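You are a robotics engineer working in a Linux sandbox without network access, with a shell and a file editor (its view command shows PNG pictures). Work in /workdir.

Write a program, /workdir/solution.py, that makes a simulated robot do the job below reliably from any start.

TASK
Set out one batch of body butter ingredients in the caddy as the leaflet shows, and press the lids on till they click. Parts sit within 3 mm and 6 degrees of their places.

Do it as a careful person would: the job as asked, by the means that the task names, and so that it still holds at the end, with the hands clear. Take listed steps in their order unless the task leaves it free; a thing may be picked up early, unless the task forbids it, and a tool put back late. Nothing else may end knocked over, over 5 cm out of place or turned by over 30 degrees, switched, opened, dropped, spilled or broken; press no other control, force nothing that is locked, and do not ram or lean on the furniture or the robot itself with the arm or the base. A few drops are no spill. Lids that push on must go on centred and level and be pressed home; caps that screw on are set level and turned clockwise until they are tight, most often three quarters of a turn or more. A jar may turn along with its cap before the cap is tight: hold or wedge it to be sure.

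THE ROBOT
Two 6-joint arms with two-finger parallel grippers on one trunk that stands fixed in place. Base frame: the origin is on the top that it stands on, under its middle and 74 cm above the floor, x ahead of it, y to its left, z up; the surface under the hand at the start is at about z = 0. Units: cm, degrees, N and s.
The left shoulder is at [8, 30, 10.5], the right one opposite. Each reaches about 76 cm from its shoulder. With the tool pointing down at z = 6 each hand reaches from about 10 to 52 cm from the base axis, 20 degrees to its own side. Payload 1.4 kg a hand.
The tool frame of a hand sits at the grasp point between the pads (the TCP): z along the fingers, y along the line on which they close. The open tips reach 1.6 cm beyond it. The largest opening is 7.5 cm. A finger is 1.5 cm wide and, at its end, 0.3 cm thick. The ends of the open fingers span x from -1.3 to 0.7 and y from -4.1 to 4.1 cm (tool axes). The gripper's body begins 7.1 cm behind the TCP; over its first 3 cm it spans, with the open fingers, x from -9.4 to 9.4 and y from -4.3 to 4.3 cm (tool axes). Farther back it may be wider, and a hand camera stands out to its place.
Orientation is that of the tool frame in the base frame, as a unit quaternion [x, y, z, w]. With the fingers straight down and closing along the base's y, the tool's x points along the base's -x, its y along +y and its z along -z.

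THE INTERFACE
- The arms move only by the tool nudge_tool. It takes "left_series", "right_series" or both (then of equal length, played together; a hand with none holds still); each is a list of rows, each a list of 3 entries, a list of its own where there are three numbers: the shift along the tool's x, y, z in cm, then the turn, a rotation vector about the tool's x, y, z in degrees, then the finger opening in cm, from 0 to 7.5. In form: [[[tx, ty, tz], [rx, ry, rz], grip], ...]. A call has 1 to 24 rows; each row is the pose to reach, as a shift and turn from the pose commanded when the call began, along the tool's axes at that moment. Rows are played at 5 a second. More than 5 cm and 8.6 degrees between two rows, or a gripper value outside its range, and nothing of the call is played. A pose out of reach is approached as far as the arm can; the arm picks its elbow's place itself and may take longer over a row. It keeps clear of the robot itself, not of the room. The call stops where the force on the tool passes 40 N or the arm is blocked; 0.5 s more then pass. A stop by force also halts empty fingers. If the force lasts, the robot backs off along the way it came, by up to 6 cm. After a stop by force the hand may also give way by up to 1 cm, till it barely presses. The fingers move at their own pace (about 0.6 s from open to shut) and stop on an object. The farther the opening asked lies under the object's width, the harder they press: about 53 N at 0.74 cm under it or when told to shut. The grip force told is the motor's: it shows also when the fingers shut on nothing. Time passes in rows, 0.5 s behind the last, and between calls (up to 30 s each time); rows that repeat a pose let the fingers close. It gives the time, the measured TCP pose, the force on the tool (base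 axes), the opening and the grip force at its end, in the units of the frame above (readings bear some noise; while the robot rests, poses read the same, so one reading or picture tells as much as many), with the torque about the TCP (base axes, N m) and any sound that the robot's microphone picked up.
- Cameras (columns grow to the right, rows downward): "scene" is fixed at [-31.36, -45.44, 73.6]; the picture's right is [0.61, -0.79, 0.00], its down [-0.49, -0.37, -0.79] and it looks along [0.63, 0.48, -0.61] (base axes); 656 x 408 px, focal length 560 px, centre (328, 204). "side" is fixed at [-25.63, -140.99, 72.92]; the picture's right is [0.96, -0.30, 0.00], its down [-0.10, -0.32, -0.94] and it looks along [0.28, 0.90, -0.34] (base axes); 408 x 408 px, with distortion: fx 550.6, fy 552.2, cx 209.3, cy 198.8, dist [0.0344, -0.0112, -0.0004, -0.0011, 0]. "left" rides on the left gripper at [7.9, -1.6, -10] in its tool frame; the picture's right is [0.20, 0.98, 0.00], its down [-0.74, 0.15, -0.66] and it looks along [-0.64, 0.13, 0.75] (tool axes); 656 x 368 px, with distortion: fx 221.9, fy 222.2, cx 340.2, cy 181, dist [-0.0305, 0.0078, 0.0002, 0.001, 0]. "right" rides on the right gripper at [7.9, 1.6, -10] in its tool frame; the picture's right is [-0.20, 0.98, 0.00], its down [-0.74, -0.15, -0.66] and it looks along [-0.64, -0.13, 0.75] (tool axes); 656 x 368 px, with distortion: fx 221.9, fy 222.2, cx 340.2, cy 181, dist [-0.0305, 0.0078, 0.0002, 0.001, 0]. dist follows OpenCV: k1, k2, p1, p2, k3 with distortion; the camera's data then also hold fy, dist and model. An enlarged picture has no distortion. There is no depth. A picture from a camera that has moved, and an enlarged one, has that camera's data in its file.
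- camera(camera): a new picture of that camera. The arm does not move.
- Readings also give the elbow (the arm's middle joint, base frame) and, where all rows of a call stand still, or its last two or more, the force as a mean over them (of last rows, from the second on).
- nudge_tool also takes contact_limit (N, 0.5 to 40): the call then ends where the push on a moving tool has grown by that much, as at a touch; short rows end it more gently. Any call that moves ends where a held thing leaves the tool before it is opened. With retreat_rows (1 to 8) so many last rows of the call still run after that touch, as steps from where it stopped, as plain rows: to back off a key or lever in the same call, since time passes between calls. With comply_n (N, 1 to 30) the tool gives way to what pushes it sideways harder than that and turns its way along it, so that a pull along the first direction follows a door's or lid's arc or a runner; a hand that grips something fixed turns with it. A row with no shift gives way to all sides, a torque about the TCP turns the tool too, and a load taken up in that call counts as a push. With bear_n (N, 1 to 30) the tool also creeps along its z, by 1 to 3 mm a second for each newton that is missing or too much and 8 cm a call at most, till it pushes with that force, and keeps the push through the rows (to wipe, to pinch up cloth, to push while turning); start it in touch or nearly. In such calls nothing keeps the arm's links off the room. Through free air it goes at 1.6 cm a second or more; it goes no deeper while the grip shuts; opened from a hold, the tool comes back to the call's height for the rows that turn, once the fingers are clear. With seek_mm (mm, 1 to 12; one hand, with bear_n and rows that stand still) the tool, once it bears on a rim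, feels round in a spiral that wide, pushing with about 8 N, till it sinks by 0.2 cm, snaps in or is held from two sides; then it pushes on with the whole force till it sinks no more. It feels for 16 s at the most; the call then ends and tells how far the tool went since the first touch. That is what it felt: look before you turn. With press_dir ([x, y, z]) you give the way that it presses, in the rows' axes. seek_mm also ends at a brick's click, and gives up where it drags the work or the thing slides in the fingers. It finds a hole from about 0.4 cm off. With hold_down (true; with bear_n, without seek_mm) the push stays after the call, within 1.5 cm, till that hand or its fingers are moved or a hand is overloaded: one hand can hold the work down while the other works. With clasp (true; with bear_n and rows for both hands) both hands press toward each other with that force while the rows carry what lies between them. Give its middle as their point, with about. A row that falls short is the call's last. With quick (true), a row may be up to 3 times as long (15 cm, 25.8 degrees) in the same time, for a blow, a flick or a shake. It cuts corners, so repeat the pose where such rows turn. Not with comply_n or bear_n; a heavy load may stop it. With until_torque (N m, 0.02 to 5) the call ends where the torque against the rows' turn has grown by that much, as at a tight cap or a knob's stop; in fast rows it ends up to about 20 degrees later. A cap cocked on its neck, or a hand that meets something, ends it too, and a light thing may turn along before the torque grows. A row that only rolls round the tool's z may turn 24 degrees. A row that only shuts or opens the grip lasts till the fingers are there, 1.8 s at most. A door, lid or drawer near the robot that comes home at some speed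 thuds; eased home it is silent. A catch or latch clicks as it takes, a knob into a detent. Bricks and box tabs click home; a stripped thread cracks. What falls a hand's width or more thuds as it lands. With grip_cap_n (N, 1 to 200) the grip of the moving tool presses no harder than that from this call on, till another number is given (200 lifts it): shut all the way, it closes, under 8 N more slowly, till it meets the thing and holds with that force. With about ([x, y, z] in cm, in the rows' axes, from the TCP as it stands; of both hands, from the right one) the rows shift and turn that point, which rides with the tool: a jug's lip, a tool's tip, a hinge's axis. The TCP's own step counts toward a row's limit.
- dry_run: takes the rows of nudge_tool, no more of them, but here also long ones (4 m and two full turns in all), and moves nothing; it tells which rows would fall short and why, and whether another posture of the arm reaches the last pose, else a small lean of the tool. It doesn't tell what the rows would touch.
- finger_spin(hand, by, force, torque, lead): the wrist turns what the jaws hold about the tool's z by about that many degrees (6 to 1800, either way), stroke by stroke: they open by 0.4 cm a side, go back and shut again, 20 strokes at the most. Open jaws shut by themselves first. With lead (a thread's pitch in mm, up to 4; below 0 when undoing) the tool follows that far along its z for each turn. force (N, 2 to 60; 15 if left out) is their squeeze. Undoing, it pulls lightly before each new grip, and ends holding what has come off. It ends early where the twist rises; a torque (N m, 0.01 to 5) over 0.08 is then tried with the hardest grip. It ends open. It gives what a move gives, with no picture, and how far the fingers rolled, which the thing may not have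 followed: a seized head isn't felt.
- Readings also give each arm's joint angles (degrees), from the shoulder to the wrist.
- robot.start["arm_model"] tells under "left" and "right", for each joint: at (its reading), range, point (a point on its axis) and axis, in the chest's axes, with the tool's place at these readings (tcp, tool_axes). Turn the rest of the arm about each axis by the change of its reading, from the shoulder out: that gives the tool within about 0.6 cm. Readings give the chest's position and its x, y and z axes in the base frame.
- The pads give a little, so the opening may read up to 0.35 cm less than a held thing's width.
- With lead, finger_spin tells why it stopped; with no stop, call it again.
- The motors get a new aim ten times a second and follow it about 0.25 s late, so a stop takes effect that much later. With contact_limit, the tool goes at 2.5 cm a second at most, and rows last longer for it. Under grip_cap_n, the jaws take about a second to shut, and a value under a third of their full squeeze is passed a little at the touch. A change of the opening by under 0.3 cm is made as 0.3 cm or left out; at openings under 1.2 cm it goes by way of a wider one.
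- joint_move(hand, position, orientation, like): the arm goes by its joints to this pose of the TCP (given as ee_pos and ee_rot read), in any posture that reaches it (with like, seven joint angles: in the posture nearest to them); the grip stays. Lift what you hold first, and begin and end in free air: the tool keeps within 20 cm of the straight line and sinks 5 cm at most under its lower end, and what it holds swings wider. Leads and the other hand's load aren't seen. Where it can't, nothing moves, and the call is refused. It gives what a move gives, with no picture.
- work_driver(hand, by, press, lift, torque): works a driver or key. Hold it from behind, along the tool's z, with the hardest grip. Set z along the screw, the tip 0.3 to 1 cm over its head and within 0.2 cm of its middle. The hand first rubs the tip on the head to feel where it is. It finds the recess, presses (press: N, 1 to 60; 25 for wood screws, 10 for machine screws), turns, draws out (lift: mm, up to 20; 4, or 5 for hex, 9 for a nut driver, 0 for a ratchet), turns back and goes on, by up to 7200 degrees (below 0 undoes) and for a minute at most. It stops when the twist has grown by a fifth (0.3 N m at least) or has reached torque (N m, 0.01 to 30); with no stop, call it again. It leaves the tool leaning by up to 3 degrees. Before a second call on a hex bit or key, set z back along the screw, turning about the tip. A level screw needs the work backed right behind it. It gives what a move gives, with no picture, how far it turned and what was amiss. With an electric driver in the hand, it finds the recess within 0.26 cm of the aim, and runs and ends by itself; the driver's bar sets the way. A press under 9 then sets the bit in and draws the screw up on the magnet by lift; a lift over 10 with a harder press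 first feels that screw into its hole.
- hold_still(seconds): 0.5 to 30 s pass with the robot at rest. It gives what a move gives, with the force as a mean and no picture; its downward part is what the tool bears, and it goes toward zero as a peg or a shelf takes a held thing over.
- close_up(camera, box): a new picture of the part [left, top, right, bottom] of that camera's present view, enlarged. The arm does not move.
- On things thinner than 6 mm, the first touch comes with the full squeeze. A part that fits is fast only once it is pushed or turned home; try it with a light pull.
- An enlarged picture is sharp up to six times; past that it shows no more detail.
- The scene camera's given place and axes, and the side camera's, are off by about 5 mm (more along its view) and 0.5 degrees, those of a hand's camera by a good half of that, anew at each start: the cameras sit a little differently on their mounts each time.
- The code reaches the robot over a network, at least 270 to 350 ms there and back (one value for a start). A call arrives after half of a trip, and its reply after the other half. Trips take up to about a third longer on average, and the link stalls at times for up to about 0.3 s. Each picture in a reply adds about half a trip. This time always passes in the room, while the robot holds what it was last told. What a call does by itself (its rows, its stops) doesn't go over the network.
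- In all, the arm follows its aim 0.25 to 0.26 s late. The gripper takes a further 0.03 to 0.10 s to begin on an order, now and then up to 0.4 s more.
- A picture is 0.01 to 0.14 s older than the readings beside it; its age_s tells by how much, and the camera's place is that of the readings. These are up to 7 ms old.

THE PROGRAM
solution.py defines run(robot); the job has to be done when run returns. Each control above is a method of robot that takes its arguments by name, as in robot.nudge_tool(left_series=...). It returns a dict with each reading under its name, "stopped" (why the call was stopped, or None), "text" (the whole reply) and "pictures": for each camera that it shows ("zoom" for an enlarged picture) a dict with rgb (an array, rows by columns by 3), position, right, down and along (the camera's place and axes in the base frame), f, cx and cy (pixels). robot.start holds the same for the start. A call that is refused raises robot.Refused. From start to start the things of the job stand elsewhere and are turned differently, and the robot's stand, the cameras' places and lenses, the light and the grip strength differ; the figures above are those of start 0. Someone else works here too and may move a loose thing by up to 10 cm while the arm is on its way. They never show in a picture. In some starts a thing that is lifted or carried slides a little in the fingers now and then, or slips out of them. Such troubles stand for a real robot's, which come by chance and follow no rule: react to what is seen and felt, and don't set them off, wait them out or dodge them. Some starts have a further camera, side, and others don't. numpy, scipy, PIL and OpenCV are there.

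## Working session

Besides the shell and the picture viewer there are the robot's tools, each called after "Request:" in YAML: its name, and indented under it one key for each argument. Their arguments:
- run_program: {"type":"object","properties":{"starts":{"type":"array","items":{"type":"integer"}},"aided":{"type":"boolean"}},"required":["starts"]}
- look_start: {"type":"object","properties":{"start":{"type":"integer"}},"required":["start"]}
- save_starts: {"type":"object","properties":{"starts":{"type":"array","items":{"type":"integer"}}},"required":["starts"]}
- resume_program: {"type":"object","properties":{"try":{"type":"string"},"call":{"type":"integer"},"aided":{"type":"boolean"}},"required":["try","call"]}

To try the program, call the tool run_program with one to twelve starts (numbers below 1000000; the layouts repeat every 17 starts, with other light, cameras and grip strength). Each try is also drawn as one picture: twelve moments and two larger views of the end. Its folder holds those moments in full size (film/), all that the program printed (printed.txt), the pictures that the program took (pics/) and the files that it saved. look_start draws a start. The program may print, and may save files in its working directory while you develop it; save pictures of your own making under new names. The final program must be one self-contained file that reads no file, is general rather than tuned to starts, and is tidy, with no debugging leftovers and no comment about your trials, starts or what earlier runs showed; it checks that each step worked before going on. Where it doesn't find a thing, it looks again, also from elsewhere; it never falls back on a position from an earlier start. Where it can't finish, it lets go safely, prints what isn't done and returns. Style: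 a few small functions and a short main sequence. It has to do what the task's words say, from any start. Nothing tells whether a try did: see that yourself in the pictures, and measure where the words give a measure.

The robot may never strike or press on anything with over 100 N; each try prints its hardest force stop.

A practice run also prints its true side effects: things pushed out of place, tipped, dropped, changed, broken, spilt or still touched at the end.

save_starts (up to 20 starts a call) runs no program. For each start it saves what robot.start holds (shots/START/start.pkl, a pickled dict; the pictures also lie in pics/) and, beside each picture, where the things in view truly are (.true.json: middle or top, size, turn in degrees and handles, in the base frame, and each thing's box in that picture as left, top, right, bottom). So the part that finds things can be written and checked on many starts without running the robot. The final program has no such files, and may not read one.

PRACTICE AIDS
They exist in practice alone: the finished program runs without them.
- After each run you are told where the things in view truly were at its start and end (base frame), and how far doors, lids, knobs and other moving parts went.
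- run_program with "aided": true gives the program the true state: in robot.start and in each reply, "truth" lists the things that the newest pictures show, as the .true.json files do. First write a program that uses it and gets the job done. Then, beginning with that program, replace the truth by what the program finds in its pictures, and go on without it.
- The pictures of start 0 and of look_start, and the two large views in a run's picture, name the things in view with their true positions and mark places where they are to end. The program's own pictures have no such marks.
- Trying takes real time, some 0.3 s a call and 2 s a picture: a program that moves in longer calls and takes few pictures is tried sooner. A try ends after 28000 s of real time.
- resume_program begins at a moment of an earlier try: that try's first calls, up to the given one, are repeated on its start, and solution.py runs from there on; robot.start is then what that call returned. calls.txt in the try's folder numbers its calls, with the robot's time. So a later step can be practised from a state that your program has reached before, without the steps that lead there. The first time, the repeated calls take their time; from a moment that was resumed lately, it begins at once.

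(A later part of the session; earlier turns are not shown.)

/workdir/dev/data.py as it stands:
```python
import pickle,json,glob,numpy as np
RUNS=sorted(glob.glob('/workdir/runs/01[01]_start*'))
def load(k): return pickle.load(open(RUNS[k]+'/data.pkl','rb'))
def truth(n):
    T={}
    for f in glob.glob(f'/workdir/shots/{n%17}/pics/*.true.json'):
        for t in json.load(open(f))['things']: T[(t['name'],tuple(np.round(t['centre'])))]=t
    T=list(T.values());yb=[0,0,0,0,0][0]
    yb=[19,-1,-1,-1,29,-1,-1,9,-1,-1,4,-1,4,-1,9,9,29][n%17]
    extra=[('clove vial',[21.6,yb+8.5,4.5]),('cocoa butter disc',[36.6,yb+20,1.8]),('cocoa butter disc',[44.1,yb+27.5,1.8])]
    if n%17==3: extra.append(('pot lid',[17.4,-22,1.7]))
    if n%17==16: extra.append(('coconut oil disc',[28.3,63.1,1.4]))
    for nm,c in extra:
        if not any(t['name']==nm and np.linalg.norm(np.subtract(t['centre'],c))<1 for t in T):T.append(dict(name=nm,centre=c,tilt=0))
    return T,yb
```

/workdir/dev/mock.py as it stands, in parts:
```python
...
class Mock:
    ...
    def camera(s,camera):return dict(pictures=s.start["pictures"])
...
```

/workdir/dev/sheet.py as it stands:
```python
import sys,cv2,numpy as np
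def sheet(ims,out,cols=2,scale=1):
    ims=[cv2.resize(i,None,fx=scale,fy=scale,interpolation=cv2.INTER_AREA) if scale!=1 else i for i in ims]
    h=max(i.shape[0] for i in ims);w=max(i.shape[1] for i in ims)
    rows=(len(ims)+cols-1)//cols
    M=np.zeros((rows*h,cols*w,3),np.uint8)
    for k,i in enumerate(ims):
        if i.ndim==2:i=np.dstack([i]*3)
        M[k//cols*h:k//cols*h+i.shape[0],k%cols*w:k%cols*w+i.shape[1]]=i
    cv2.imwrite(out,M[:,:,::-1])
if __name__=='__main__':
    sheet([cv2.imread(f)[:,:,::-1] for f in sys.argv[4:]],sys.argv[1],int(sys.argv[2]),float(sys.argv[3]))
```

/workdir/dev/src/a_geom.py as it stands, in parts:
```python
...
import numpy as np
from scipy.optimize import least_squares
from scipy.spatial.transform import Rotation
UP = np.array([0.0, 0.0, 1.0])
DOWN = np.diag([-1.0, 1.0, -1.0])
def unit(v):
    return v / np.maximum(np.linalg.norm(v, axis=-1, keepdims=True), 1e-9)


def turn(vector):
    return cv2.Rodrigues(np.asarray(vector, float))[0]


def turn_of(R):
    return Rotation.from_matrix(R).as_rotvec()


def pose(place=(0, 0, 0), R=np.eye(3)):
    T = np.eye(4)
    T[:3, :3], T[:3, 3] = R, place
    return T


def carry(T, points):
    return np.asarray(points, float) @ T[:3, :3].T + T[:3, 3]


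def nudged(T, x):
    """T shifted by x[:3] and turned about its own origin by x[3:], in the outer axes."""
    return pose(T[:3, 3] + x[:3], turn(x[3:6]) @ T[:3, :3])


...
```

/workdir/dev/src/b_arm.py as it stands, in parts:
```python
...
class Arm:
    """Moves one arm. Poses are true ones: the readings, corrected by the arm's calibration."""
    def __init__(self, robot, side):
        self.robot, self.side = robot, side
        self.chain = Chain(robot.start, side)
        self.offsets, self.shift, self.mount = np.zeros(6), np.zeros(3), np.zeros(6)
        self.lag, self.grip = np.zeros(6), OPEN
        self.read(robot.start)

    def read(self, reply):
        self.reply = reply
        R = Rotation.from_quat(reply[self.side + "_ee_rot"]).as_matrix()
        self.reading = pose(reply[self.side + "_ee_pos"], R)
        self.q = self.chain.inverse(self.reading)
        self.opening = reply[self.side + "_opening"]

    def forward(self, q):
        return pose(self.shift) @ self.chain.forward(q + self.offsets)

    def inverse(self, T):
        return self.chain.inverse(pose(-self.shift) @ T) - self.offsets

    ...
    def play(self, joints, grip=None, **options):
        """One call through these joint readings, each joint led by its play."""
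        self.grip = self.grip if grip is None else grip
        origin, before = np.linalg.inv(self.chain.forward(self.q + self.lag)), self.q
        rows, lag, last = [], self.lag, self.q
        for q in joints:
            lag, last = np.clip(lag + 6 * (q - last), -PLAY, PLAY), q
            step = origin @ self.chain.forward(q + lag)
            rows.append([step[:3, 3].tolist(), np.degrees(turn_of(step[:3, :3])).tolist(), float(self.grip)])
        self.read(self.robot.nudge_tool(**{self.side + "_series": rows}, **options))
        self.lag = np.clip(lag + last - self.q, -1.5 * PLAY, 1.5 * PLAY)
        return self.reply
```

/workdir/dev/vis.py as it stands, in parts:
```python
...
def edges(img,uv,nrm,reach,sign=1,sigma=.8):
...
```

```bash
cd /workdir/dev && cat > src/c_view.py <<'E'
def slab(z, x, y):
    return [(a, b, z) for a in x for b in y]


def hand_pieces(opening):
    """The fingers and the gripper's body as pairs of rectangles, in the tool's axes."""
    h = opening / 2
    fingers = [[slab(1.6, (-0.6, 0.7), (s * h, s * (h + 0.3))), slab(-6, (-9.4, 0.7), (s * h, s * (h + 2.7)))] for s in (-1, 1)]
    return np.array(fingers + [[slab(z, (-9.4, 0.7), (-4.6, 4.6)) for z in (-6, -9)]])


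class View:
    """A picture and the pose of its camera. What the hand hides reads as NaN."""

    def __init__(self, picture, T):
        self.rgb, self.T = picture["rgb"].astype(np.float32), T
        self.f, self.centre = picture["f"], np.array([picture["cx"], picture["cy"]])

    def hide(self, points, margin):
        mask = np.zeros(self.rgb.shape[:2], np.uint8)
        hull = cv2.convexHull(np.clip(self.project(points.reshape(-1, 3)), -2e4, 2e4).astype(np.int32))
        cv2.fillConvexPoly(mask, hull, 1)
        cv2.polylines(mask, [hull], True, 1, max(1, int(2 * margin * self.f)))
        self.rgb[mask > 0] = np.nan

    def project(self, points):
        local = (np.asarray(points, float) - self.T[:3, 3]) @ self.T[:3, :3]
        return local[..., :2] / np.maximum(local[..., 2:], 0.01) * self.f + self.centre

    def ray(self, uv):
        return np.r_[(uv - self.centre) / self.f, 1] @ self.T[:3, :3].T

    def scale(self, point):
        """Pixels to the centimetre at that point."""
        return self.f / max(1.0, (point - self.T[:3, 3]) @ self.T[:3, 2])

    def colours(self, points):
        return sample(self.rgb, self.project(points))

    def across(self, points, tangents):
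        """Where points of an outline show, and the direction across the outline there."""
        uv = self.project(points)
        along = unit(self.project(points + 0.01 * tangents) - uv)
        return uv, along[..., ::-1] * [-1, 1]


def sample(image, uv):
    grid = np.clip(uv, -9, 9999).astype(np.float32).reshape(-1, uv.shape[-2], 2)
    values = cv2.remap(image, grid, None, cv2.INTER_LINEAR, borderValue=(np.nan,) * 4)
    return values.reshape(uv.shape[:-1] + image.shape[2:])


def nearest_edges(view, uv, normals, signs, reach):
    """Offsets in pixels to the best edge across each outline point, and the edges' strengths."""
    blur = max(0.7, reach / 5)
    steps = np.arange(-24, 25) * (reach + 3 * blur) / 24
    profiles = sample(view.rgb, uv[:, None] + normals[:, None] * steps[:, None])
    profiles = gaussian_filter1d(profiles, 0.5 * blur / (steps[1] - steps[0]), axis=1, order=1, truncate=3) * blur / (steps[1] - steps[0])
    strength = np.where(signs[:, None] == 0, np.linalg.norm(profiles, axis=2) / 1.7, signs[:, None] * profiles.mean(2))
    seen = np.isfinite(strength[:, np.abs(steps) <= reach / 2]).all(1)
    strength = np.nan_to_num(strength)
    peaks = (strength >= np.roll(strength, 1, 1)) & (strength >= np.roll(strength, -1, 1)) & (np.abs(steps) <= reach)
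    best = np.clip((np.sqrt(np.maximum(strength, 0)) * peaks * np.exp(-0.7 * (steps / reach) ** 2)).argmax(1), 1, 47)
    a, b, c = (strength[np.arange(len(uv)), best + k] for k in (-1, 0, 1))
    offsets = steps[best] + (steps[1] - steps[0]) * np.clip((a - c) / np.minimum(2 * (a - 2 * b + c), -1e-6), -1, 1)
    return offsets, np.where(seen, b * (best > 1), np.nan)


def fit(view, outline, T, spread, reaches):
    """Refines the pose T of a thing till its outline lies on the picture's edges.

    spread: how far T may be off (cm and radians); reaches: how far edges are sought, round by round (cm).
    Gives the pose, the share of the visible outline that fits, and the share that is visible.
    """
    x, spread = np.zeros(6), np.repeat(spread, 6 // len(spread))
    for reach in reaches:
        now = nudged(T, x)
        points, tangents, signs = outline(carry(np.linalg.inv(now), view.T[:3, 3]))
        uv, normals = view.across(carry(now, points), tangents @ now[:3, :3].T)
        reach = max(1.5, reach * view.scale(now[:3, 3]))
        offsets, strength = nearest_edges(view, uv, normals, signs, reach)
        clear = np.nan_to_num(strength) ** 2 / (np.nan_to_num(strength) ** 2 + 9)
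        slopes = np.array([((view.project(carry(nudged(T, x + d), points)) - uv) * normals).sum(1) for d in 1e-4 * np.eye(6)]).T / 1e-4
        step, noise = np.zeros(6), max(0.4, reach / 6)
        for width in noise * np.array([6, 4, 2, 1.5, 1, 1]):
            weights = clear / (1 + ((offsets - slopes @ step) / width) ** 2) ** 2 / (2 * noise) ** 2
            step = np.linalg.solve((slopes.T * weights) @ slopes + np.diag(spread ** -2.0), slopes.T @ (weights * offsets) - x / spread ** 2)
        x = x + step
    seen = np.isfinite(strength)
    fits = clear * (np.abs(offsets - slopes @ step) < 2 * noise)
    return nudged(T, x), fits.sum() / max(1, seen.sum()), seen.mean()


LABELS = [(u - 3.53, u + 3.53, -1.63, 0.63) for u in (-8.2, 0, 8.2)] + [(u - 2.92, u + 2.92, -4.975, -3.435) for u in (-4.4, 4.4)]
CADDY, CADDY_TOP = (-12.8, 12.8, -7.0, 7.0), 3.5
BOARD, BOARD_TOP = (-16.0, 16.0, -33.0, 33.0), 1.0
STEP = 0.4  # of the maps in which flat things are sought
GRID = np.stack(np.meshgrid(np.arange(-10, 75, STEP), np.arange(-75, 95, STEP), indexing="ij"), -1)


def rectangles(boxes, sign, spacing):
    """The outline of flat rectangles, for fit."""
    points, tangents = [], []
    for u0, u1, v0, v1 in boxes:
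        corners = np.array([(u0, v0, 0), (u1, v0, 0), (u1, v1, 0), (u0, v1, 0)])
        for a, b in zip(corners, np.roll(corners, -1, 0)):
            row = np.linspace(a, b, int(np.linalg.norm(b - a) / spacing) + 3)[1:-1]
            points.extend(row)
            tangents.extend([unit(b - a)] * len(row))
    return np.array(points), np.array(tangents), np.full(len(points), sign)


def inside(boxes, uv, margin=0.0):
    u, v = uv[..., 0], uv[..., 1]
    return np.any([(u > a - margin) & (u < b + margin) & (v > c - margin) & (v < d + margin) for a, b, c, d in boxes], 0)


def match(view, height, feature, pattern, radius, yaws):
    """The best score and pose of a flat pattern in the view's map of a feature at that height."""
    values = feature(view.colours(np.dstack([GRID, np.full(GRID.shape[:2], height)])))
    values = np.nan_to_num(values).astype(np.float32)
    span = np.arange(-int(radius / STEP), int(radius / STEP) + 1) * STEP
    around, best = np.stack(np.meshgrid(span, span, indexing="ij"), -1), (-np.inf, None)
    for yaw in np.radians(yaws):
        kernel = pattern(around @ turn(yaw * UP)[:2, :2]).astype(np.float32)
        scores = cv2.filter2D(values, -1, kernel / np.abs(kernel).sum(), borderType=cv2.BORDER_CONSTANT)
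        at = np.unravel_index(scores.argmax(), scores.shape)
        if scores[at] > best[0]:
            best = scores[at], pose([*GRID[at], height], turn(yaw * UP))
    return best


def whiteness(rgb):
    return np.clip((rgb.min(-1) - 150) / 40, -1, 1)


def label_or_wood(rgb):
    wood = np.clip((rgb[..., 0] / (rgb[..., 1] + 5) - 1.1) * 8, 0, 1)
    return np.clip((rgb.min(-1) - 140) / 50, 0, 1) - wood


def caddy_outline(eye):
    return CADDY_OUTLINE


CADDY_OUTLINE = rectangles(LABELS, -1, 0.5)


def find_caddy(view, pitches=(0,)):
    """The caddy's pose, or None. pitches: by how many degrees the camera may be tipped."""
    def pattern(uv):
        return 3.0 * inside(LABELS, uv) - inside([CADDY], uv)

    T, found = view.T, []
    for pitch in np.radians(pitches):
        view.T = nudged(T, np.r_[0, 0, 0, pitch * unit(np.cross(T[:3, 2], UP))])
        score, caddy = match(view, CADDY_TOP, label_or_wood, pattern, 15, range(0, 360, 5))
        found.append((score, T @ np.linalg.inv(view.T) @ caddy))
    view.T = T
    score, caddy = max(found, key=lambda f: f[0])
    caddy, share, seen = fit(view, caddy_outline, caddy, (3, 0.1), (1, 0.7, 0.5, 0.3, 0.15, 0.1))
    return caddy, share, seen, score
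E
sed -i 's/from scipy.optimize import least_squares/from scipy.ndimage import gaussian_filter1d\nfrom scipy.optimize import least_squares/' src/a_geom.py
sed -i 's/^PLAY = .*/PLAY = np.radians([0.21, 0.52, 0.46, 0.32, 0.3, 0.3])  # how far a joint trails its command\nSTICK = np.array([1.5, 12, 12, 6, 6, 6])  # lead taken up for each unit of motion after a reversal/; s/lag + 6 \* (q - last)/lag + STICK * (q - last)/; s/-1.5 \* PLAY, 1.5 \* PLAY/-PLAY, PLAY/' src/b_arm.py
cat > core.py <<'E'
import glob,os,pickle,sys,time
os.environ.setdefault('OPENBLAS_NUM_THREADS','1')
for _f in sorted(glob.glob('/workdir/dev/src/*.py')): exec(compile(open(_f).read(),_f,'exec'))
np.set_printoptions(suppress=True,linewidth=220,precision=2)
from sheet import sheet
def camT(p): return pose(p['position'],Rotation.from_matrix(np.array([p['right'],p['down'],p['along']]).T).as_matrix())
def draw(view,outline,T,im=None,col=(255,0,0),raw=None):
    im=np.nan_to_num(view.rgb).astype(np.uint8).copy() if im is None else im
    P=outline(carry(np.linalg.inv(T),view.T[:3,3]))[0]
    for u in view.project(carry(T,P)):
        if np.abs(u).max()<5000: cv2.circle(im,(int(round(u[0])),int(round(u[1]))),0,col,-1)
    return im
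def angle(a,b): return np.degrees(np.arccos(np.clip(np.dot(unit(np.array(a,float)),unit(np.array(b,float))),-1,1)))
E
cat > t9.py <<'E'
from core import *
import data
for n in (0,3,5,9):
    D=data.load(n);T,yb=data.truth(n);c=[t for t in T if 'caddy' in t['name']][0]
    print(n,c['centre'],c['yaw'])
    p=D['SC'][0];v=View(p,camT(p));t=time.time();C,*r=find_caddy(v);print(' scene',C[:3,3],np.degrees(turn_of(C[:3,:3])),np.array(r),round(time.time()-t,1))
    for s in D['S']:
        if s['f']>300 or s['view'] not in (5,6):continue
        v=View(s,camT(s))
        for P in hand_pieces(7.5): v.hide(carry(s['T'],P),.035)
        t=time.time();C,*r=find_caddy(v,(-6,-3,0,3,6));print(' ',s['side'],s['view'],C[:3,3],np.degrees(turn_of(C[:3,:3])),np.array(r),round(time.time()-t,1))
    if n==5: sheet([draw(v,caddy_outline,C)],'../v/a.png',1)
E
python3 t9.py
```

```text
0 [35.6, 19.0, 2.3] -90.0
 scene [35.16 19.27  4.99] [  0.89   0.26 -90.13] [1.   1.   0.82] 0.4
  left 5 [35.63 20.72  3.27] [ -1.23   5.64 -89.65] [0.99 0.85 0.74] 1.8
  left 6 [36.16 21.2   2.15] [  0.8    4.96 -90.13] [0.99 0.71 0.57] 1.8
  right 5 [38.88 17.52  3.51] [ -1.03   0.04 -97.06] [0.98 0.82 0.46] 1.8
  right 6 [44.69 17.25 -0.21] [   2.94  -16.13 -102.5 ] [0.63 0.88 0.43] 1.9
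3 [36.8, 1.4, 2.3] 92.0
 scene [36.35 -0.21  3.65] [-0.29  0.   92.42] [0.6  1.   0.44] 0.4
  left 5 [36.08 -0.36  4.85] [-3.55  1.31 88.48] [1.   0.54 0.5 ] 1.8
  left 6 [35.03 -1.68  5.64] [-3.26  1.84 88.39] [1.   0.9  0.59] 1.8
  right 5 [36.72  1.83  3.74] [ 3.24 -0.02 91.28] [1.   0.49 0.48] 1.9
  right 6 [36.25  1.33  3.29] [ 2.82  0.39 91.08] [1.   0.93 0.54] 1.9
5 [35.6, 1.1, 2.3] 68.0
 scene [39.32  9.44  3.39] [-3.43 -0.96 67.77] [0.68 1.   0.39] 0.4
  left 5 [34.64  0.87  3.66] [ 0.3   1.92 66.25] [1.   0.81 0.64] 1.8
  left 6 [34.22  0.46  3.27] [ 0.42  1.36 66.4 ] [1.   0.84 0.63] 1.8
  right 5 [34.59  1.95  3.54] [-0.04 -0.58 72.26] [1.   0.55 0.55] 1.8
  right 6 [33.75  2.93  3.96] [-0.34 -0.4  72.15] [1.   1.   0.72] 1.8
9 [35.6, -1.0, 2.3] -90.0
 scene [35.46 -1.07  3.44] [ -0.83   0.1  -90.25] [1.   1.   0.86] 0.4
  left 5 [34.9  -1.46  3.36] [ -0.88  -0.22 -93.1 ] [0.99 0.95 0.62] 1.8
  left 6 [34.37 -2.18  3.47] [  0.77  -0.82 -92.27] [0.96 0.89 0.68] 1.8
  right 5 [34.46 -2.7   2.82] [ -5.61   2.87 -87.55] [1.   0.98 0.58] 1.7
  right 6 [34.66 -2.99  1.22] [ -6.15   0.38 -87.85] [1.   0.88 0.62] 1.7
```

```bash
cd /workdir/dev && cat > t9.py <<'E'
from core import *
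import data
ims=[]
for n in (0,3,5):
    D=data.load(n)
    for s in D['S']:
        if s['view']!=9:continue
        v=View(s,camT(s));im=np.clip(s['rgb'].astype(float)*1.5,0,255).astype(np.uint8).copy()
        for P in hand_pieces(s['opening'])[:2]:
            U=v.project(carry(s['T'],P.reshape(-1,3))).astype(int)
            for a,b in ((0,1),(1,3),(3,2),(2,0),(0,4),(1,5),(2,6),(3,7)): cv2.line(im,tuple(U[a]),tuple(U[b]),(255,0,0),1)
        ims.append(im);print(s['opening'],s['f'],(np.linalg.inv(s['T'])@camT(s))[:3,3])
sheet(ims,'../v/a.png',2)
E
python3 t9.py
```

```text
7.5 802.1 [ 7.85 -1.58 -9.96]
7.5 802.1 [ 7.81  1.65 -9.97]
7.5 802.1 [ 7.88 -1.64 -9.97]
7.5 802.1 [ 7.78  1.66 -9.98]
7.5 802.1 [  7.87  -1.65 -10.01]
7.5 802.1 [ 7.98  1.64 -9.98]
```

View /workdir/v/a.png

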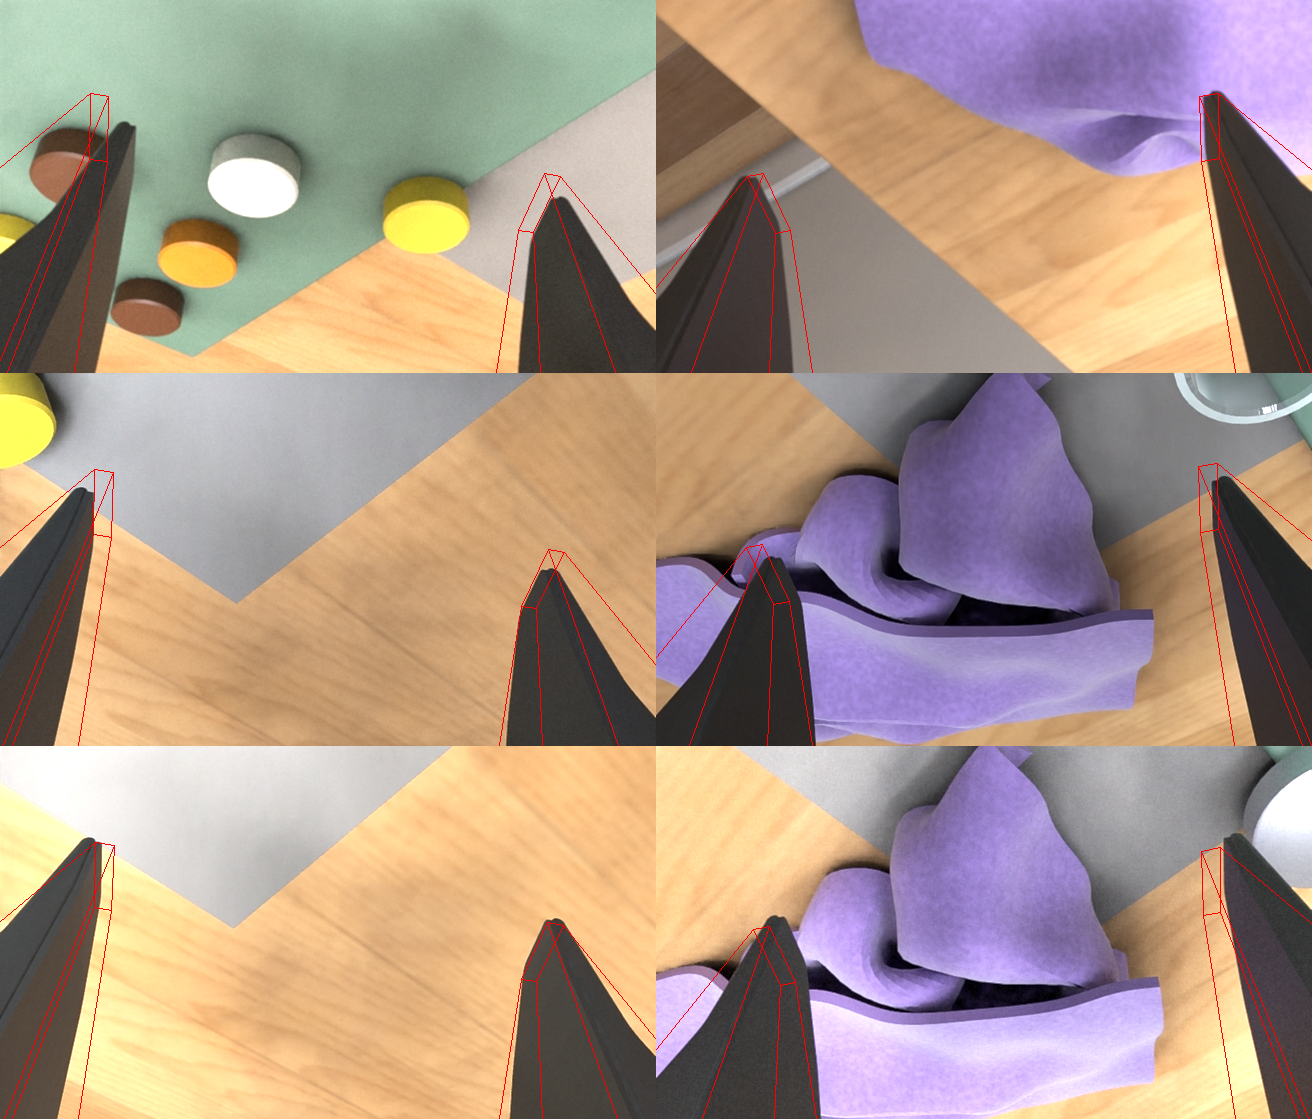

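```bash
cd /workdir/dev && cat > t9.py <<'E'
from core import *
import data
TIPS=np.array([(0.7,-3.9,1.6),(0.7,3.9,1.6)])
def tipshift(pics,H,k=4,th=130):
    view=View(pics[0],H)
    bright=np.max([p['rgb'].max(2) for p in pics],0)
    dark=cv2.resize(bright,None,fx=k,fy=k,interpolation=cv2.INTER_CUBIC)<th
    A,b=np.zeros((3,3)),np.zeros(3)
    for tip in TIPS:
        w=int(1.0*view.scale(tip)*k)
        u,v=((view.project(tip)+.5)*k).astype(int)-w;u=max(u,0);v=max(v,0)
        rows,cols=np.nonzero(dark[v:v+2*w,u:u+2*w])
        top=rows<=rows.min()+w*.1
        ray=unit(view.ray((np.array([u+cols[top].mean(),v+rows.min()])+.5)/k-.5))
        P=np.eye(3)-np.outer(ray,ray);A+=P;b+=P@tip
    return np.linalg.solve(A,b)-H[:3,3]
O=[]
for n in range(17):
    D=data.load(n)
    for side in ('left','right'):
        st=D['start'];T=pose(st[side+'_ee_pos'],Rotation.from_quat(st[side+'_ee_rot']).as_matrix());H=np.linalg.inv(T)@camT(st['pictures'][side])
        S=[s for s in D['S'] if s['side']==side]
        a=tipshift([s for s in S if s['f']<300],H);b=tipshift([s for s in S if s['view']==9],H,1,75)
        O.append(np.r_[a,b]);print(n,side[0],H[:3,3],a,b-a)
O=np.array(O);print(O[::2].mean(0),O[1::2].mean(0),O.std(0))
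E
python3 t9.py
```

```text
0 l [ 7.88 -1.6  -9.99] [ 0.5  -0.34 -0.18] [-0.24  0.17  0.41]
0 r [  7.79   1.62 -10.02] [-0.22  0.01  0.42] [-0.72  0.01  0.2 ]
1 l [  7.85  -1.57 -10.  ] [-0.01 -0.35  0.22] [ 0.03 -0.01  0.01]
1 r [ 7.77  1.6  -9.99] [-0.25 -0.23  0.16] [ 0.35 -0.24 -1.06]
2 l [ 7.9  -1.66 -9.98] [-0.17  0.04  0.23] [ 0.05 -0.04 -0.03]
2 r [ 7.91  1.74 -9.99] [ 0.12  0.02 -0.23] [ 0.35 -0.23 -1.27]
3 l [  7.86  -1.61 -10.02] [0.05 0.17 0.56] [-1.01  0.32  0.59]
3 r [ 7.75  1.65 -9.97] [ 0.23  0.42 -1.32] [ 0.51 -0.94 -0.26]
4 l [  7.88  -1.6  -10.02] [ 0.21 -0.07 -0.17] [-0.35 -0.27 -0.59]
4 r [ 7.78  1.58 -9.98] [0.21 0.15 0.02] [-0.32 -0.12 -0.48]
5 l [  7.9   -1.62 -10.  ] [-0.27  0.22  0.26] [ 0.01 -0.02  0.01]
5 r [ 7.97  1.67 -9.99] [-0.24 -0.4   0.06] [-0.49 -0.13  0.17]
6 l [  7.9  -1.6 -10. ] [ 0.03  0.06 -0.21] [ 0.01 -0.02  0.01]
6 r [ 7.87  1.69 -9.99] [-0.27 -0.11  0.12] [ 0.51 -0.21 -1.05]
7 l [ 7.9  -1.63 -9.97] [-0.35 -0.2   0.26] [-0.01 -0.01  0.  ]
7 r [  7.87   1.75 -10.01] [-0.26 -0.28  0.44] [ 0.51  0.81 -1.78]
8 l [ 7.86 -1.62 -9.95] [ 0.16 -0.39  0.05] [ 0.01 -0.02  0.01]
8 r [ 7.94  1.56 -9.97] [-0.44 -0.01  0.83] [-0.52  0.12  0.53]
9 l [ 7.91 -1.66 -9.98] [ 0.07  0.13 -0.07] [ 0.   -0.01 -0.01]
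9 r [ 7.9   1.72 -9.97] [ 0.   -0.07  0.1 ] [ 0.79  0.72 -2.71]
10 l [ 7.9  -1.58 -9.99] [-0.53  0.71 -0.82] [ 0.95 -0.99 -2.09]
10 r [  7.82   1.65 -10.  ] [-0.04 -0.22  0.1 ] [ 0.96  0.12 -3.28]
11 l [ 7.92 -1.66 -9.97] [-0.1   0.03  0.35] [ 0.   -0.02  0.  ]
11 r [ 7.91  1.73 -9.99] [-0.1  -0.09 -0.04] [ 0.63 -0.33 -1.77]
12 l [ 7.87 -1.63 -9.97] [ 0.46  0.15 -0.19] [-0.11 -0.48 -1.08]
12 r [  7.84   1.55 -10.  ] [-0.1   0.18  0.08] [ 0.94 -0.46 -2.37]
13 l [ 7.84 -1.6  -9.96] [0.54 0.11 0.05] [-1.47  0.61  1.23]
13 r [  7.91   1.54 -10.02] [0.05 0.24 0.08] [ 0.39 -0.19 -1.09]
14 l [ 7.91 -1.62 -9.99] [ 0.14 -0.    0.16] [-0.12 -0.53 -1.09]
14 r [ 7.79  1.68 -9.99] [-0.14 -0.03  0.33] [ 0.3   0.63 -1.43]
15 l [ 7.86 -1.67 -9.97] [ 0.43  0.18 -0.34] [-0.03 -0.01  0.05]
15 r [  7.95   1.62 -10.  ] [0.35 0.02 0.02] [ 0.21  0.54 -1.28]
16 l [ 7.86 -1.65 -9.95] [ 0.35  0.08 -0.07] [-0.89  0.19  0.35]
16 r [ 7.93  1.66 -9.98] [0.07 0.26 0.18] [ 0.01 -0.   -0.03]
[ 0.09  0.03  0.   -0.1  -0.04 -0.13] [-0.06 -0.01  0.08  0.2  -0.   -1.04] [0.27 0.23 0.37 0.52 0.36 1.13]
```

```bash
cd /workdir/dev && python3 - <<'E'
s=open('src/c_view.py').read()
a=s.index('def find_caddy')
s=s[:a]+'''def find_caddy(view, like=None):
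    """The caddy's pose, or None; like is a pose with about the right turn. The camera may be tipped."""
    def pattern(uv):
        return 3.0 * inside(LABELS, uv) - inside([CADDY], uv)

    yaws = np.arange(0, 360, 5) if like is None else np.degrees(yaw_of(like)) + np.arange(-10, 11, 5)
    T, found = view.T, []
    for pitch in np.radians([-6, -3, 0, 3, 6]):
        view.T = nudged(T, np.r_[0, 0, 0, pitch * unit(np.cross(T[:3, 2], UP))])
        score, caddy = match(view, CADDY_TOP, label_or_wood, pattern, 15, yaws)
        found.append((score, T @ np.linalg.inv(view.T) @ caddy))
    view.T = T
    caddy, share, seen = fit(view, caddy_outline, max(found, key=lambda f: f[0])[1], (3, 0.1), (1, 0.7, 0.5, 0.3, 0.15, 0.1))
    return caddy if share > 0.88 and seen > 0.65 else None
'''
open('src/c_view.py','w').write(s)
s=open('src/a_geom.py').read()
s=s.replace('''def pose(place''','''def yaw_of(T):
    return np.arctan2(T[1, 0], T[0, 0])


def pose(place''')
open('src/a_geom.py','w').write(s)
s=open('src/b_arm.py').read()
s=s.replace('''        self.offsets, self.shift, self.mount = np.zeros(6), np.zeros(3), np.zeros(6)
''','''        self.offsets, self.shift = np.zeros(6), np.zeros(3)
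''').replace('''        self.read(robot.start)
''','''        self.read(robot.start)
        lens = robot.start["pictures"][side]
        axes = Rotation.from_matrix(np.array([lens["right"], lens["down"], lens["along"]]).T).as_matrix()
        self.camera = np.linalg.inv(self.reading) @ pose(lens["position"], axes)
''')
s+='''
    def view(self, picture, q, opening, margin=0.012):
        view = View(picture, self.forward(q) @ self.camera)
        for piece in hand_pieces(opening):
            view.hide(carry(self.forward(q), piece), margin)
        return view
'''
open('src/b_arm.py','w').write(s)
E
cat > src/d_calib.py <<'E'
def calibrate_camera(arm, pictures):
    """Finds where the camera truly sits from the open fingertips, which stay dark in all pictures."""
    view, A, b = View(pictures[0], arm.camera), np.zeros((3, 3)), np.zeros(3)
    brightest = cv2.resize(np.max([p["rgb"].max(2) for p in pictures], 0), None, fx=4, fy=4, interpolation=cv2.INTER_CUBIC)
    for tip in np.array([(0.7, -3.9, 1.6), (0.7, 3.9, 1.6)]):
        size = int(4 * view.scale(tip))
        u, v = ((view.project(tip) + 0.5) * 4).astype(int) - size
        window = brightest[v:v + 2 * size, u:u + 2 * size]
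        rows, cols = np.nonzero(window < np.percentile(window, [3, 70]).mean())
        apex = np.array([u + cols[rows <= rows.min() + size / 10].mean(), v + rows.min()])
        ray = unit(view.ray((apex + 0.5) / 4 - 0.5))
        A, b = A + np.eye(3) - np.outer(ray, ray), b + tip - ray * (ray @ tip)
    arm.camera[:3, 3] = np.linalg.solve(A, b)


def calibrate_arms(arms, sightings, caddy):
    """Fits the arms' joint offsets and the level caddy's pose to sightings (arm, q, caddy in the camera's axes)."""
    def apply(x):
        for arm, (offsets, slip) in zip(arms, [(x[k:k + 6], x[k + 6:k + 9]) for k in (3, 12)]):
            rest = arm.chain.inverse(pose(arm.chain.base + [34, 0, 1.5], DOWN))
            arm.offsets = offsets.copy()
            arm.shift = (arm.chain.forward(rest) - arm.chain.forward(rest + offsets))[:3, 3] + slip
        return pose([x[0], x[1], CADDY_TOP], turn(x[2] * UP))

    def errors(x):
        back = np.linalg.inv(apply(x))
        gaps = [back @ arm.forward(q) @ arm.camera @ seen for arm, q, seen in sightings]
        spread = np.tile([0.015, 0.012, 0.012, 0.08, 0.05, 0.06, 0.5, 0.5, 0.5], 2)
        return np.concatenate([np.r_[gap[:3, 3] / 0.2, turn_of(gap[:3, :3]) / 0.007] for gap in gaps] + [x[3:] / spread])

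    result = least_squares(errors, np.r_[caddy[:2, 3], yaw_of(caddy), np.zeros(18)], loss="soft_l1")
    return apply(result.x), result.fun[:-18].reshape(-1, 6)
E
cat > t9.py <<'E'
from core import *
import data,types
out={}
for n in range(17):
    D=data.load(n);T,yb=data.truth(n);c=[t for t in T if 'caddy' in t['name']][0]
    robot=types.SimpleNamespace(start=D['start']);arms=[Arm(robot,s) for s in('left','right')];sight=[];caddy=None;t=time.time()
    for A in arms:
        S=[s for s in D['S'] if s['side']==A.side and s['f']<300];h=A.camera[:3,3].copy()
        calibrate_camera(A,S);A.dm=A.camera[:3,3]-h;A.seen=[]
        for s in S[5:]+S[:5]:
            q=A.chain.inverse(s['T']);v=A.view(s,q,7.5);C=find_caddy(v,caddy)
            if C is not None: caddy=C;sight.append((A,q,np.linalg.inv(v.T)@C));A.seen.append(s['view'])
    caddy,r=calibrate_arms(arms,sight,caddy)
    print(n,caddy[:2,3]-c['centre'][:2],round(np.degrees(yaw_of(caddy))-c['yaw'],1),'max',np.abs(r).max(0),round(time.time()-t))
    for A in arms: print('    ',A.seen,np.degrees(A.offsets).round(1),A.shift,A.dm)
    out[n]=dict(caddy=caddy,arms=[(A.offsets,A.shift,A.camera) for A in arms])
pickle.dump(out,open('cal.pkl','wb'))
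E
python3 t9.py
```

```text
0 [-0.09 -0.2 ] -0.1 max [1.51 1.83 1.11 5.12 1.79 2.8 ] 6
     [5, 6, 7, 0] [ 0.1 -0.2 -0.1 -4.3 -0.1 -0.1] [-1.83 -0.16  0.32] [ 0.49 -0.34 -0.15]
     [5, 6, 8] [ 0.   0.3  0.  -0.3  1.6  7. ] [-0.19  0.22  0.17] [-0.22  0.01  0.43]
1 [0.64 0.08] -0.8 max [7.7  8.87 3.87 2.39 2.42 0.74] 6
     [5, 6, 7, 8, 0] [-1.8 -1.2 -0.2  2.9  2.5  0.1] [0.83 0.12 0.57] [-1.3   0.38  1.55]
     [5, 6, 7, 8, 0] [-0.1 -0.1 -0.1 -1.4 -1.7  0.1] [-0.31  0.73  0.12] [-0.25 -0.23  0.17]
2 [0.4  0.24] -0.5 max [5.42 6.68 3.02 1.63 1.76 0.51] 6
     [5, 6, 7, 8, 0] [-1.  -1.  -0.2  3.   0.6 -0.3] [0.99 0.13 0.5 ] [-1.13  0.62  1.36]
     [5, 6, 7, 8, 0] [-0.  -0.4 -0.1 -1.9 -1.6  1.1] [-0.58  0.78  0.05] [ 0.13  0.02 -0.23]
3 [-0.03 -0.08] 0.1 max [1.33 0.67 2.03 1.99 2.35 0.53] 7
     [6, 7, 0] [-0.1 -0.3 -0.   3.5  1.4  3.5] [ 1.51 -0.08 -0.35] [0.05 0.17 0.57]
     [7, 0] [ 0.3 -0.4 -0.1 -0.1 -2.1  0.9] [-0.1   0.5   0.01] [ 0.26 -0.18  0.04]
4 [0.13 0.14] -0.2 max [0.57 0.53 0.84 1.37 1.98 0.68] 7
     [6, 0, 1, 3] [ 0.1  0.1 -0.  -4.4 -2.6 -1.2] [-1.73  0.55  0.49] [ 0.2  -0.07 -0.16]
     [5, 8] [ 0.4 -0.1 -0.  -1.9 -1.4 -4.1] [-0.96 -0.07  0.2 ] [0.2  0.15 0.02]
5 [-0.02 -0.01] 0.2 max [1.51 0.88 0.85 1.73 1.57 1.23] 6
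     [5, 6, 7, 0] [-0.3 -0.3 -0.1  0.1  1.6  2. ] [-0.02 -0.14  0.02] [-0.28  0.22  0.26]
     [6, 7, 8, 0] [ 0.2 -0.4 -0.   1.2 -0.2 -4.2] [ 0.49 -0.4  -0.12] [-0.25 -0.4   0.06]
6 [0.65 0.07] -0.9 max [6.22 8.5  2.03 3.16 1.66 0.35] 6
     [5, 6, 7, 8, 0] [-1.4 -0.8 -0.2  2.5  2.2 -0.3] [ 0.77 -0.01  0.56] [-1.11  0.68  1.03]
     [5, 7, 8, 0] [ 0.1 -0.3 -0.1  0.2 -2.9  0.2] [ 0.29  0.92 -0.03] [-0.27 -0.11  0.13]
7 [ 0.05 -0.09] -0.1 max [1.09 0.47 0.59 1.38 1.73 0.49] 5
     [5, 6, 7, 0] [-0.2 -0.2 -0.1  1.7  0.2 -0.8] [ 0.8  -0.15 -0.06] [-0.35 -0.2   0.27]
     [5, 6, 7, 8] [ 0.6 -0.1  0.  -0.4 -1.6  1.6] [-0.28  0.33  0.01] [-0.26 -0.28  0.44]
8 [-0.1  -0.07] -0.1 max [0.6  0.88 2.35 3.21 1.33 0.6 ] 6
     [5, 6, 7, 8, 0] [-0.5 -0.2 -0.  -0.   1.1  1. ] [-0.07 -0.11 -0.09] [ 0.15 -0.39  0.06]
     [5, 7, 8, 0] [ 0.2  0.  -0.1 -2.6  0.3 -1.2] [-1.08 -0.15  0.25] [-0.43 -0.01  0.84]
9 [0.08 0.02] 0.2 max [0.88 0.91 0.83 2.77 1.35 1.04] 6
     [5, 6, 7, 8, 0] [-0.  -0.1 -0.1  0.5  0.9  3. ] [ 0.23 -0.07  0.06] [ 0.06  0.13 -0.09]
     [5, 6, 7, 8] [ 0.2 -0.1 -0.1 -5.2 -1.7 -2.1] [-2.27  0.27  0.22] [-0.   -0.08  0.11]
10 [-0.04  0.06] -0.2 max [1.56 1.38 2.17 2.79 1.44 1.4 ] 5
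     [5, 6, 7, 8, 0] [-0.4 -0.4 -0.   1.7 -0.2  0.7] [ 0.68  0.23 -0.19] [ 0.16 -0.09 -0.45]
     [5, 6, 7, 8] [ 0.3 -0.   0.1  2.5 -1.1  0. ] [ 1.07  0.27 -0.18] [-0.03 -0.22  0.12]
11 [-0.02 -0.05] -0.3 max [1.68 0.88 3.69 2.28 2.88 1.19] 5
     [5, 6, 7, 8, 0] [-0.  -0.2 -0.  -0.5 -1.3  1.5] [-0.19  0.17 -0.13] [-0.11  0.03  0.35]
     [5, 6, 7, 8, 0] [ 0.2 -0.5 -0.   0.6  0.5 -2.4] [ 0.2  -0.11 -0.3 ] [-0.1  -0.09 -0.04]
12 [-0.09  0.05] -0.3 max [3.14 2.49 1.53 3.37 2.29 3.04] 6
     [5, 6, 7, 0, 3] [-0.2 -0.3 -0.   1.5  0.6 -1.1] [ 0.7  -0.18 -0.19] [ 0.46  0.15 -0.18]
     [5, 6, 7, 8] [ 0.7 -0.2 -0.  -0.9 -2.8 -0.1] [-0.48  0.44 -0.01] [-0.1   0.18  0.08]
13 [ 0.05 -0.02] -0.6 max [0.95 0.9  1.74 1.61 1.75 0.87] 5
     [5, 6, 7, 8, 0] [-0.1 -0.3 -0.1 -1.  -0.2  1.4] [-0.34  0.03 -0.05] [0.55 0.1  0.06]
     [5, 6, 7, 8] [ 0.5 -0.1 -0.  -1.2 -0.6 -1.1] [-0.63 -0.01  0.06] [0.05 0.24 0.09]
14 [-0.07 -0.01] -0.3 max [1.32 0.57 0.89 3.   1.12 0.74] 6
     [5, 6, 7, 0] [-0.3 -0.1 -0.1 -3.4  0.1  3.3] [-1.44  0.38  0.15] [ 0.14 -0.    0.17]
     [5, 6, 7, 8] [ 0.4  0.1 -0.  -1.  -1.5  2.4] [-0.46  0.43  0.24] [-0.15 -0.03  0.33]
15 [-0.12 -0.08] 0.0 max [2.21 0.94 0.73 1.5  1.29 1.2 ] 6
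     [5, 6, 7, 0, 3] [-0.2 -0.3  0.   4.5  0.  -1. ] [ 1.85 -0.13 -0.45] [ 0.43  0.18 -0.36]
     [5, 6, 7, 8] [ 0.1 -0.1  0.  -0.3  1.7 -0.8] [-0.07 -0.44 -0.04] [0.33 0.01 0.02]
16 [0.18 0.06] -0.3 max [0.52 0.91 0.36 2.19 0.35 0.56] 7
     [6, 0, 1, 3, 4] [ 0.  -0.5 -0.1 -0.4 -1.2 -0.1] [-0.05  0.3  -0.09] [ 0.34  0.08 -0.08]
     [5, 8] [ 0.5  0.4 -0.  -3.5 -1.9  0.2] [-1.66  0.25  0.47] [0.06 0.25 0.17]
```

```bash
cd /workdir/dev && python3 - <<'E'
s=open('src/d_calib.py').read()
s=s.replace('''brightest = cv2.resize(np.max([p["rgb"].max(2) for p in pictures], 0), None''','''bright = cv2.resize(np.sort([p["rgb"].max(2) for p in pictures], 0)[-3], None''').replace('window = brightest','window = bright').replace('[3, 70]','[3, 45]')
open('src/d_calib.py','w').write(s)
E
python3 t9.py | awk '{print}' | cut -c1-150 | grep -v '^  ' ; python3 - <<'E'
import pickle,numpy as np
np.set_printoptions(suppress=True,precision=2,linewidth=200)
o=pickle.load(open('/workdir/dev/cal.pkl','rb'))
for a in (0,1):
    X=np.array([o[n]['arms'][a][2][:3,3] for n in o]);print(X.mean(0),X.std(0),X.min(0),X.max(0))
E
cat > t7.py <<'E'
from core import *
import data
D=data.load(12)
ims=[D['start']['pictures']['scene']['rgb']]
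for n in (0,):
  ims+=[data.load(n)['start']['pictures']['side']['rgb']]
ims+=[s['rgb'] for s in D['S'] if s['f']<300 and (s['side'],s['view']) in (('left',6),('right',6),('right',7),('right',3))]
sheet(ims,'../v/a.png',2)
E
python3 t7.py
```

```text
0 [-0.07 -0.2 ] -0.1 max [1.58 2.03 1.24 5.32 2.   2.95] 6
1 [ 0.02 -0.02] -0.0 max [1.19 0.77 3.38 2.47 2.47 0.7 ] 6
2 [-0.1   0.09] 0.0 max [1.09 0.92 2.61 1.93 1.85 0.51] 6
3 [-0.01 -0.07] 0.1 max [1.15 0.65 2.04 1.98 2.37 0.51] 7
4 [0.16 0.13] -0.2 max [0.73 0.47 0.83 1.32 2.02 0.7 ] 7
5 [-0.02 -0.02] 0.2 max [1.49 0.93 0.82 1.77 1.6  1.21] 6
6 [ 0.08 -0.01] -0.2 max [0.9  0.47 1.78 3.23 1.61 0.37] 5
7 [ 0.05 -0.09] -0.1 max [1.03 0.44 0.6  1.39 1.73 0.52] 5
8 [-0.15 -0.06] -0.1 max [1.42 1.73 2.34 3.23 1.49 0.83] 5
9 [0.08 0.02] 0.2 max [0.88 0.93 0.82 2.68 1.39 1.06] 6
10 [-0.02  0.06] -0.2 max [1.51 1.27 2.21 2.74 1.45 1.33] 5
11 [-0.04 -0.05] -0.3 max [1.78 1.03 3.62 2.29 2.86 1.13] 5
12 [-0.09  0.06] -0.3 max [3.19 2.54 1.58 3.3  2.35 3.09] 5
13 [ 0.05 -0.03] -0.6 max [0.93 0.91 1.72 1.58 1.76 0.9 ] 5
14 [-0.07 -0.02] -0.3 max [1.46 0.57 0.9  3.   1.12 0.85] 5
15 [-0.12 -0.08] 0.0 max [2.25 1.22 0.8  1.52 1.23 1.19] 5
16 [0.18 0.06] -0.3 max [0.52 0.92 0.37 2.32 0.31 0.56] 7
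[ 8.01 -1.64 -9.94] [0.24 0.18 0.26] [  7.54  -2.01 -10.41] [ 8.39 -1.41 -9.4 ]
[ 7.81  1.61 -9.83] [0.22 0.16 0.23] [  7.5    1.27 -10.23] [ 8.32  1.92 -9.14]
```

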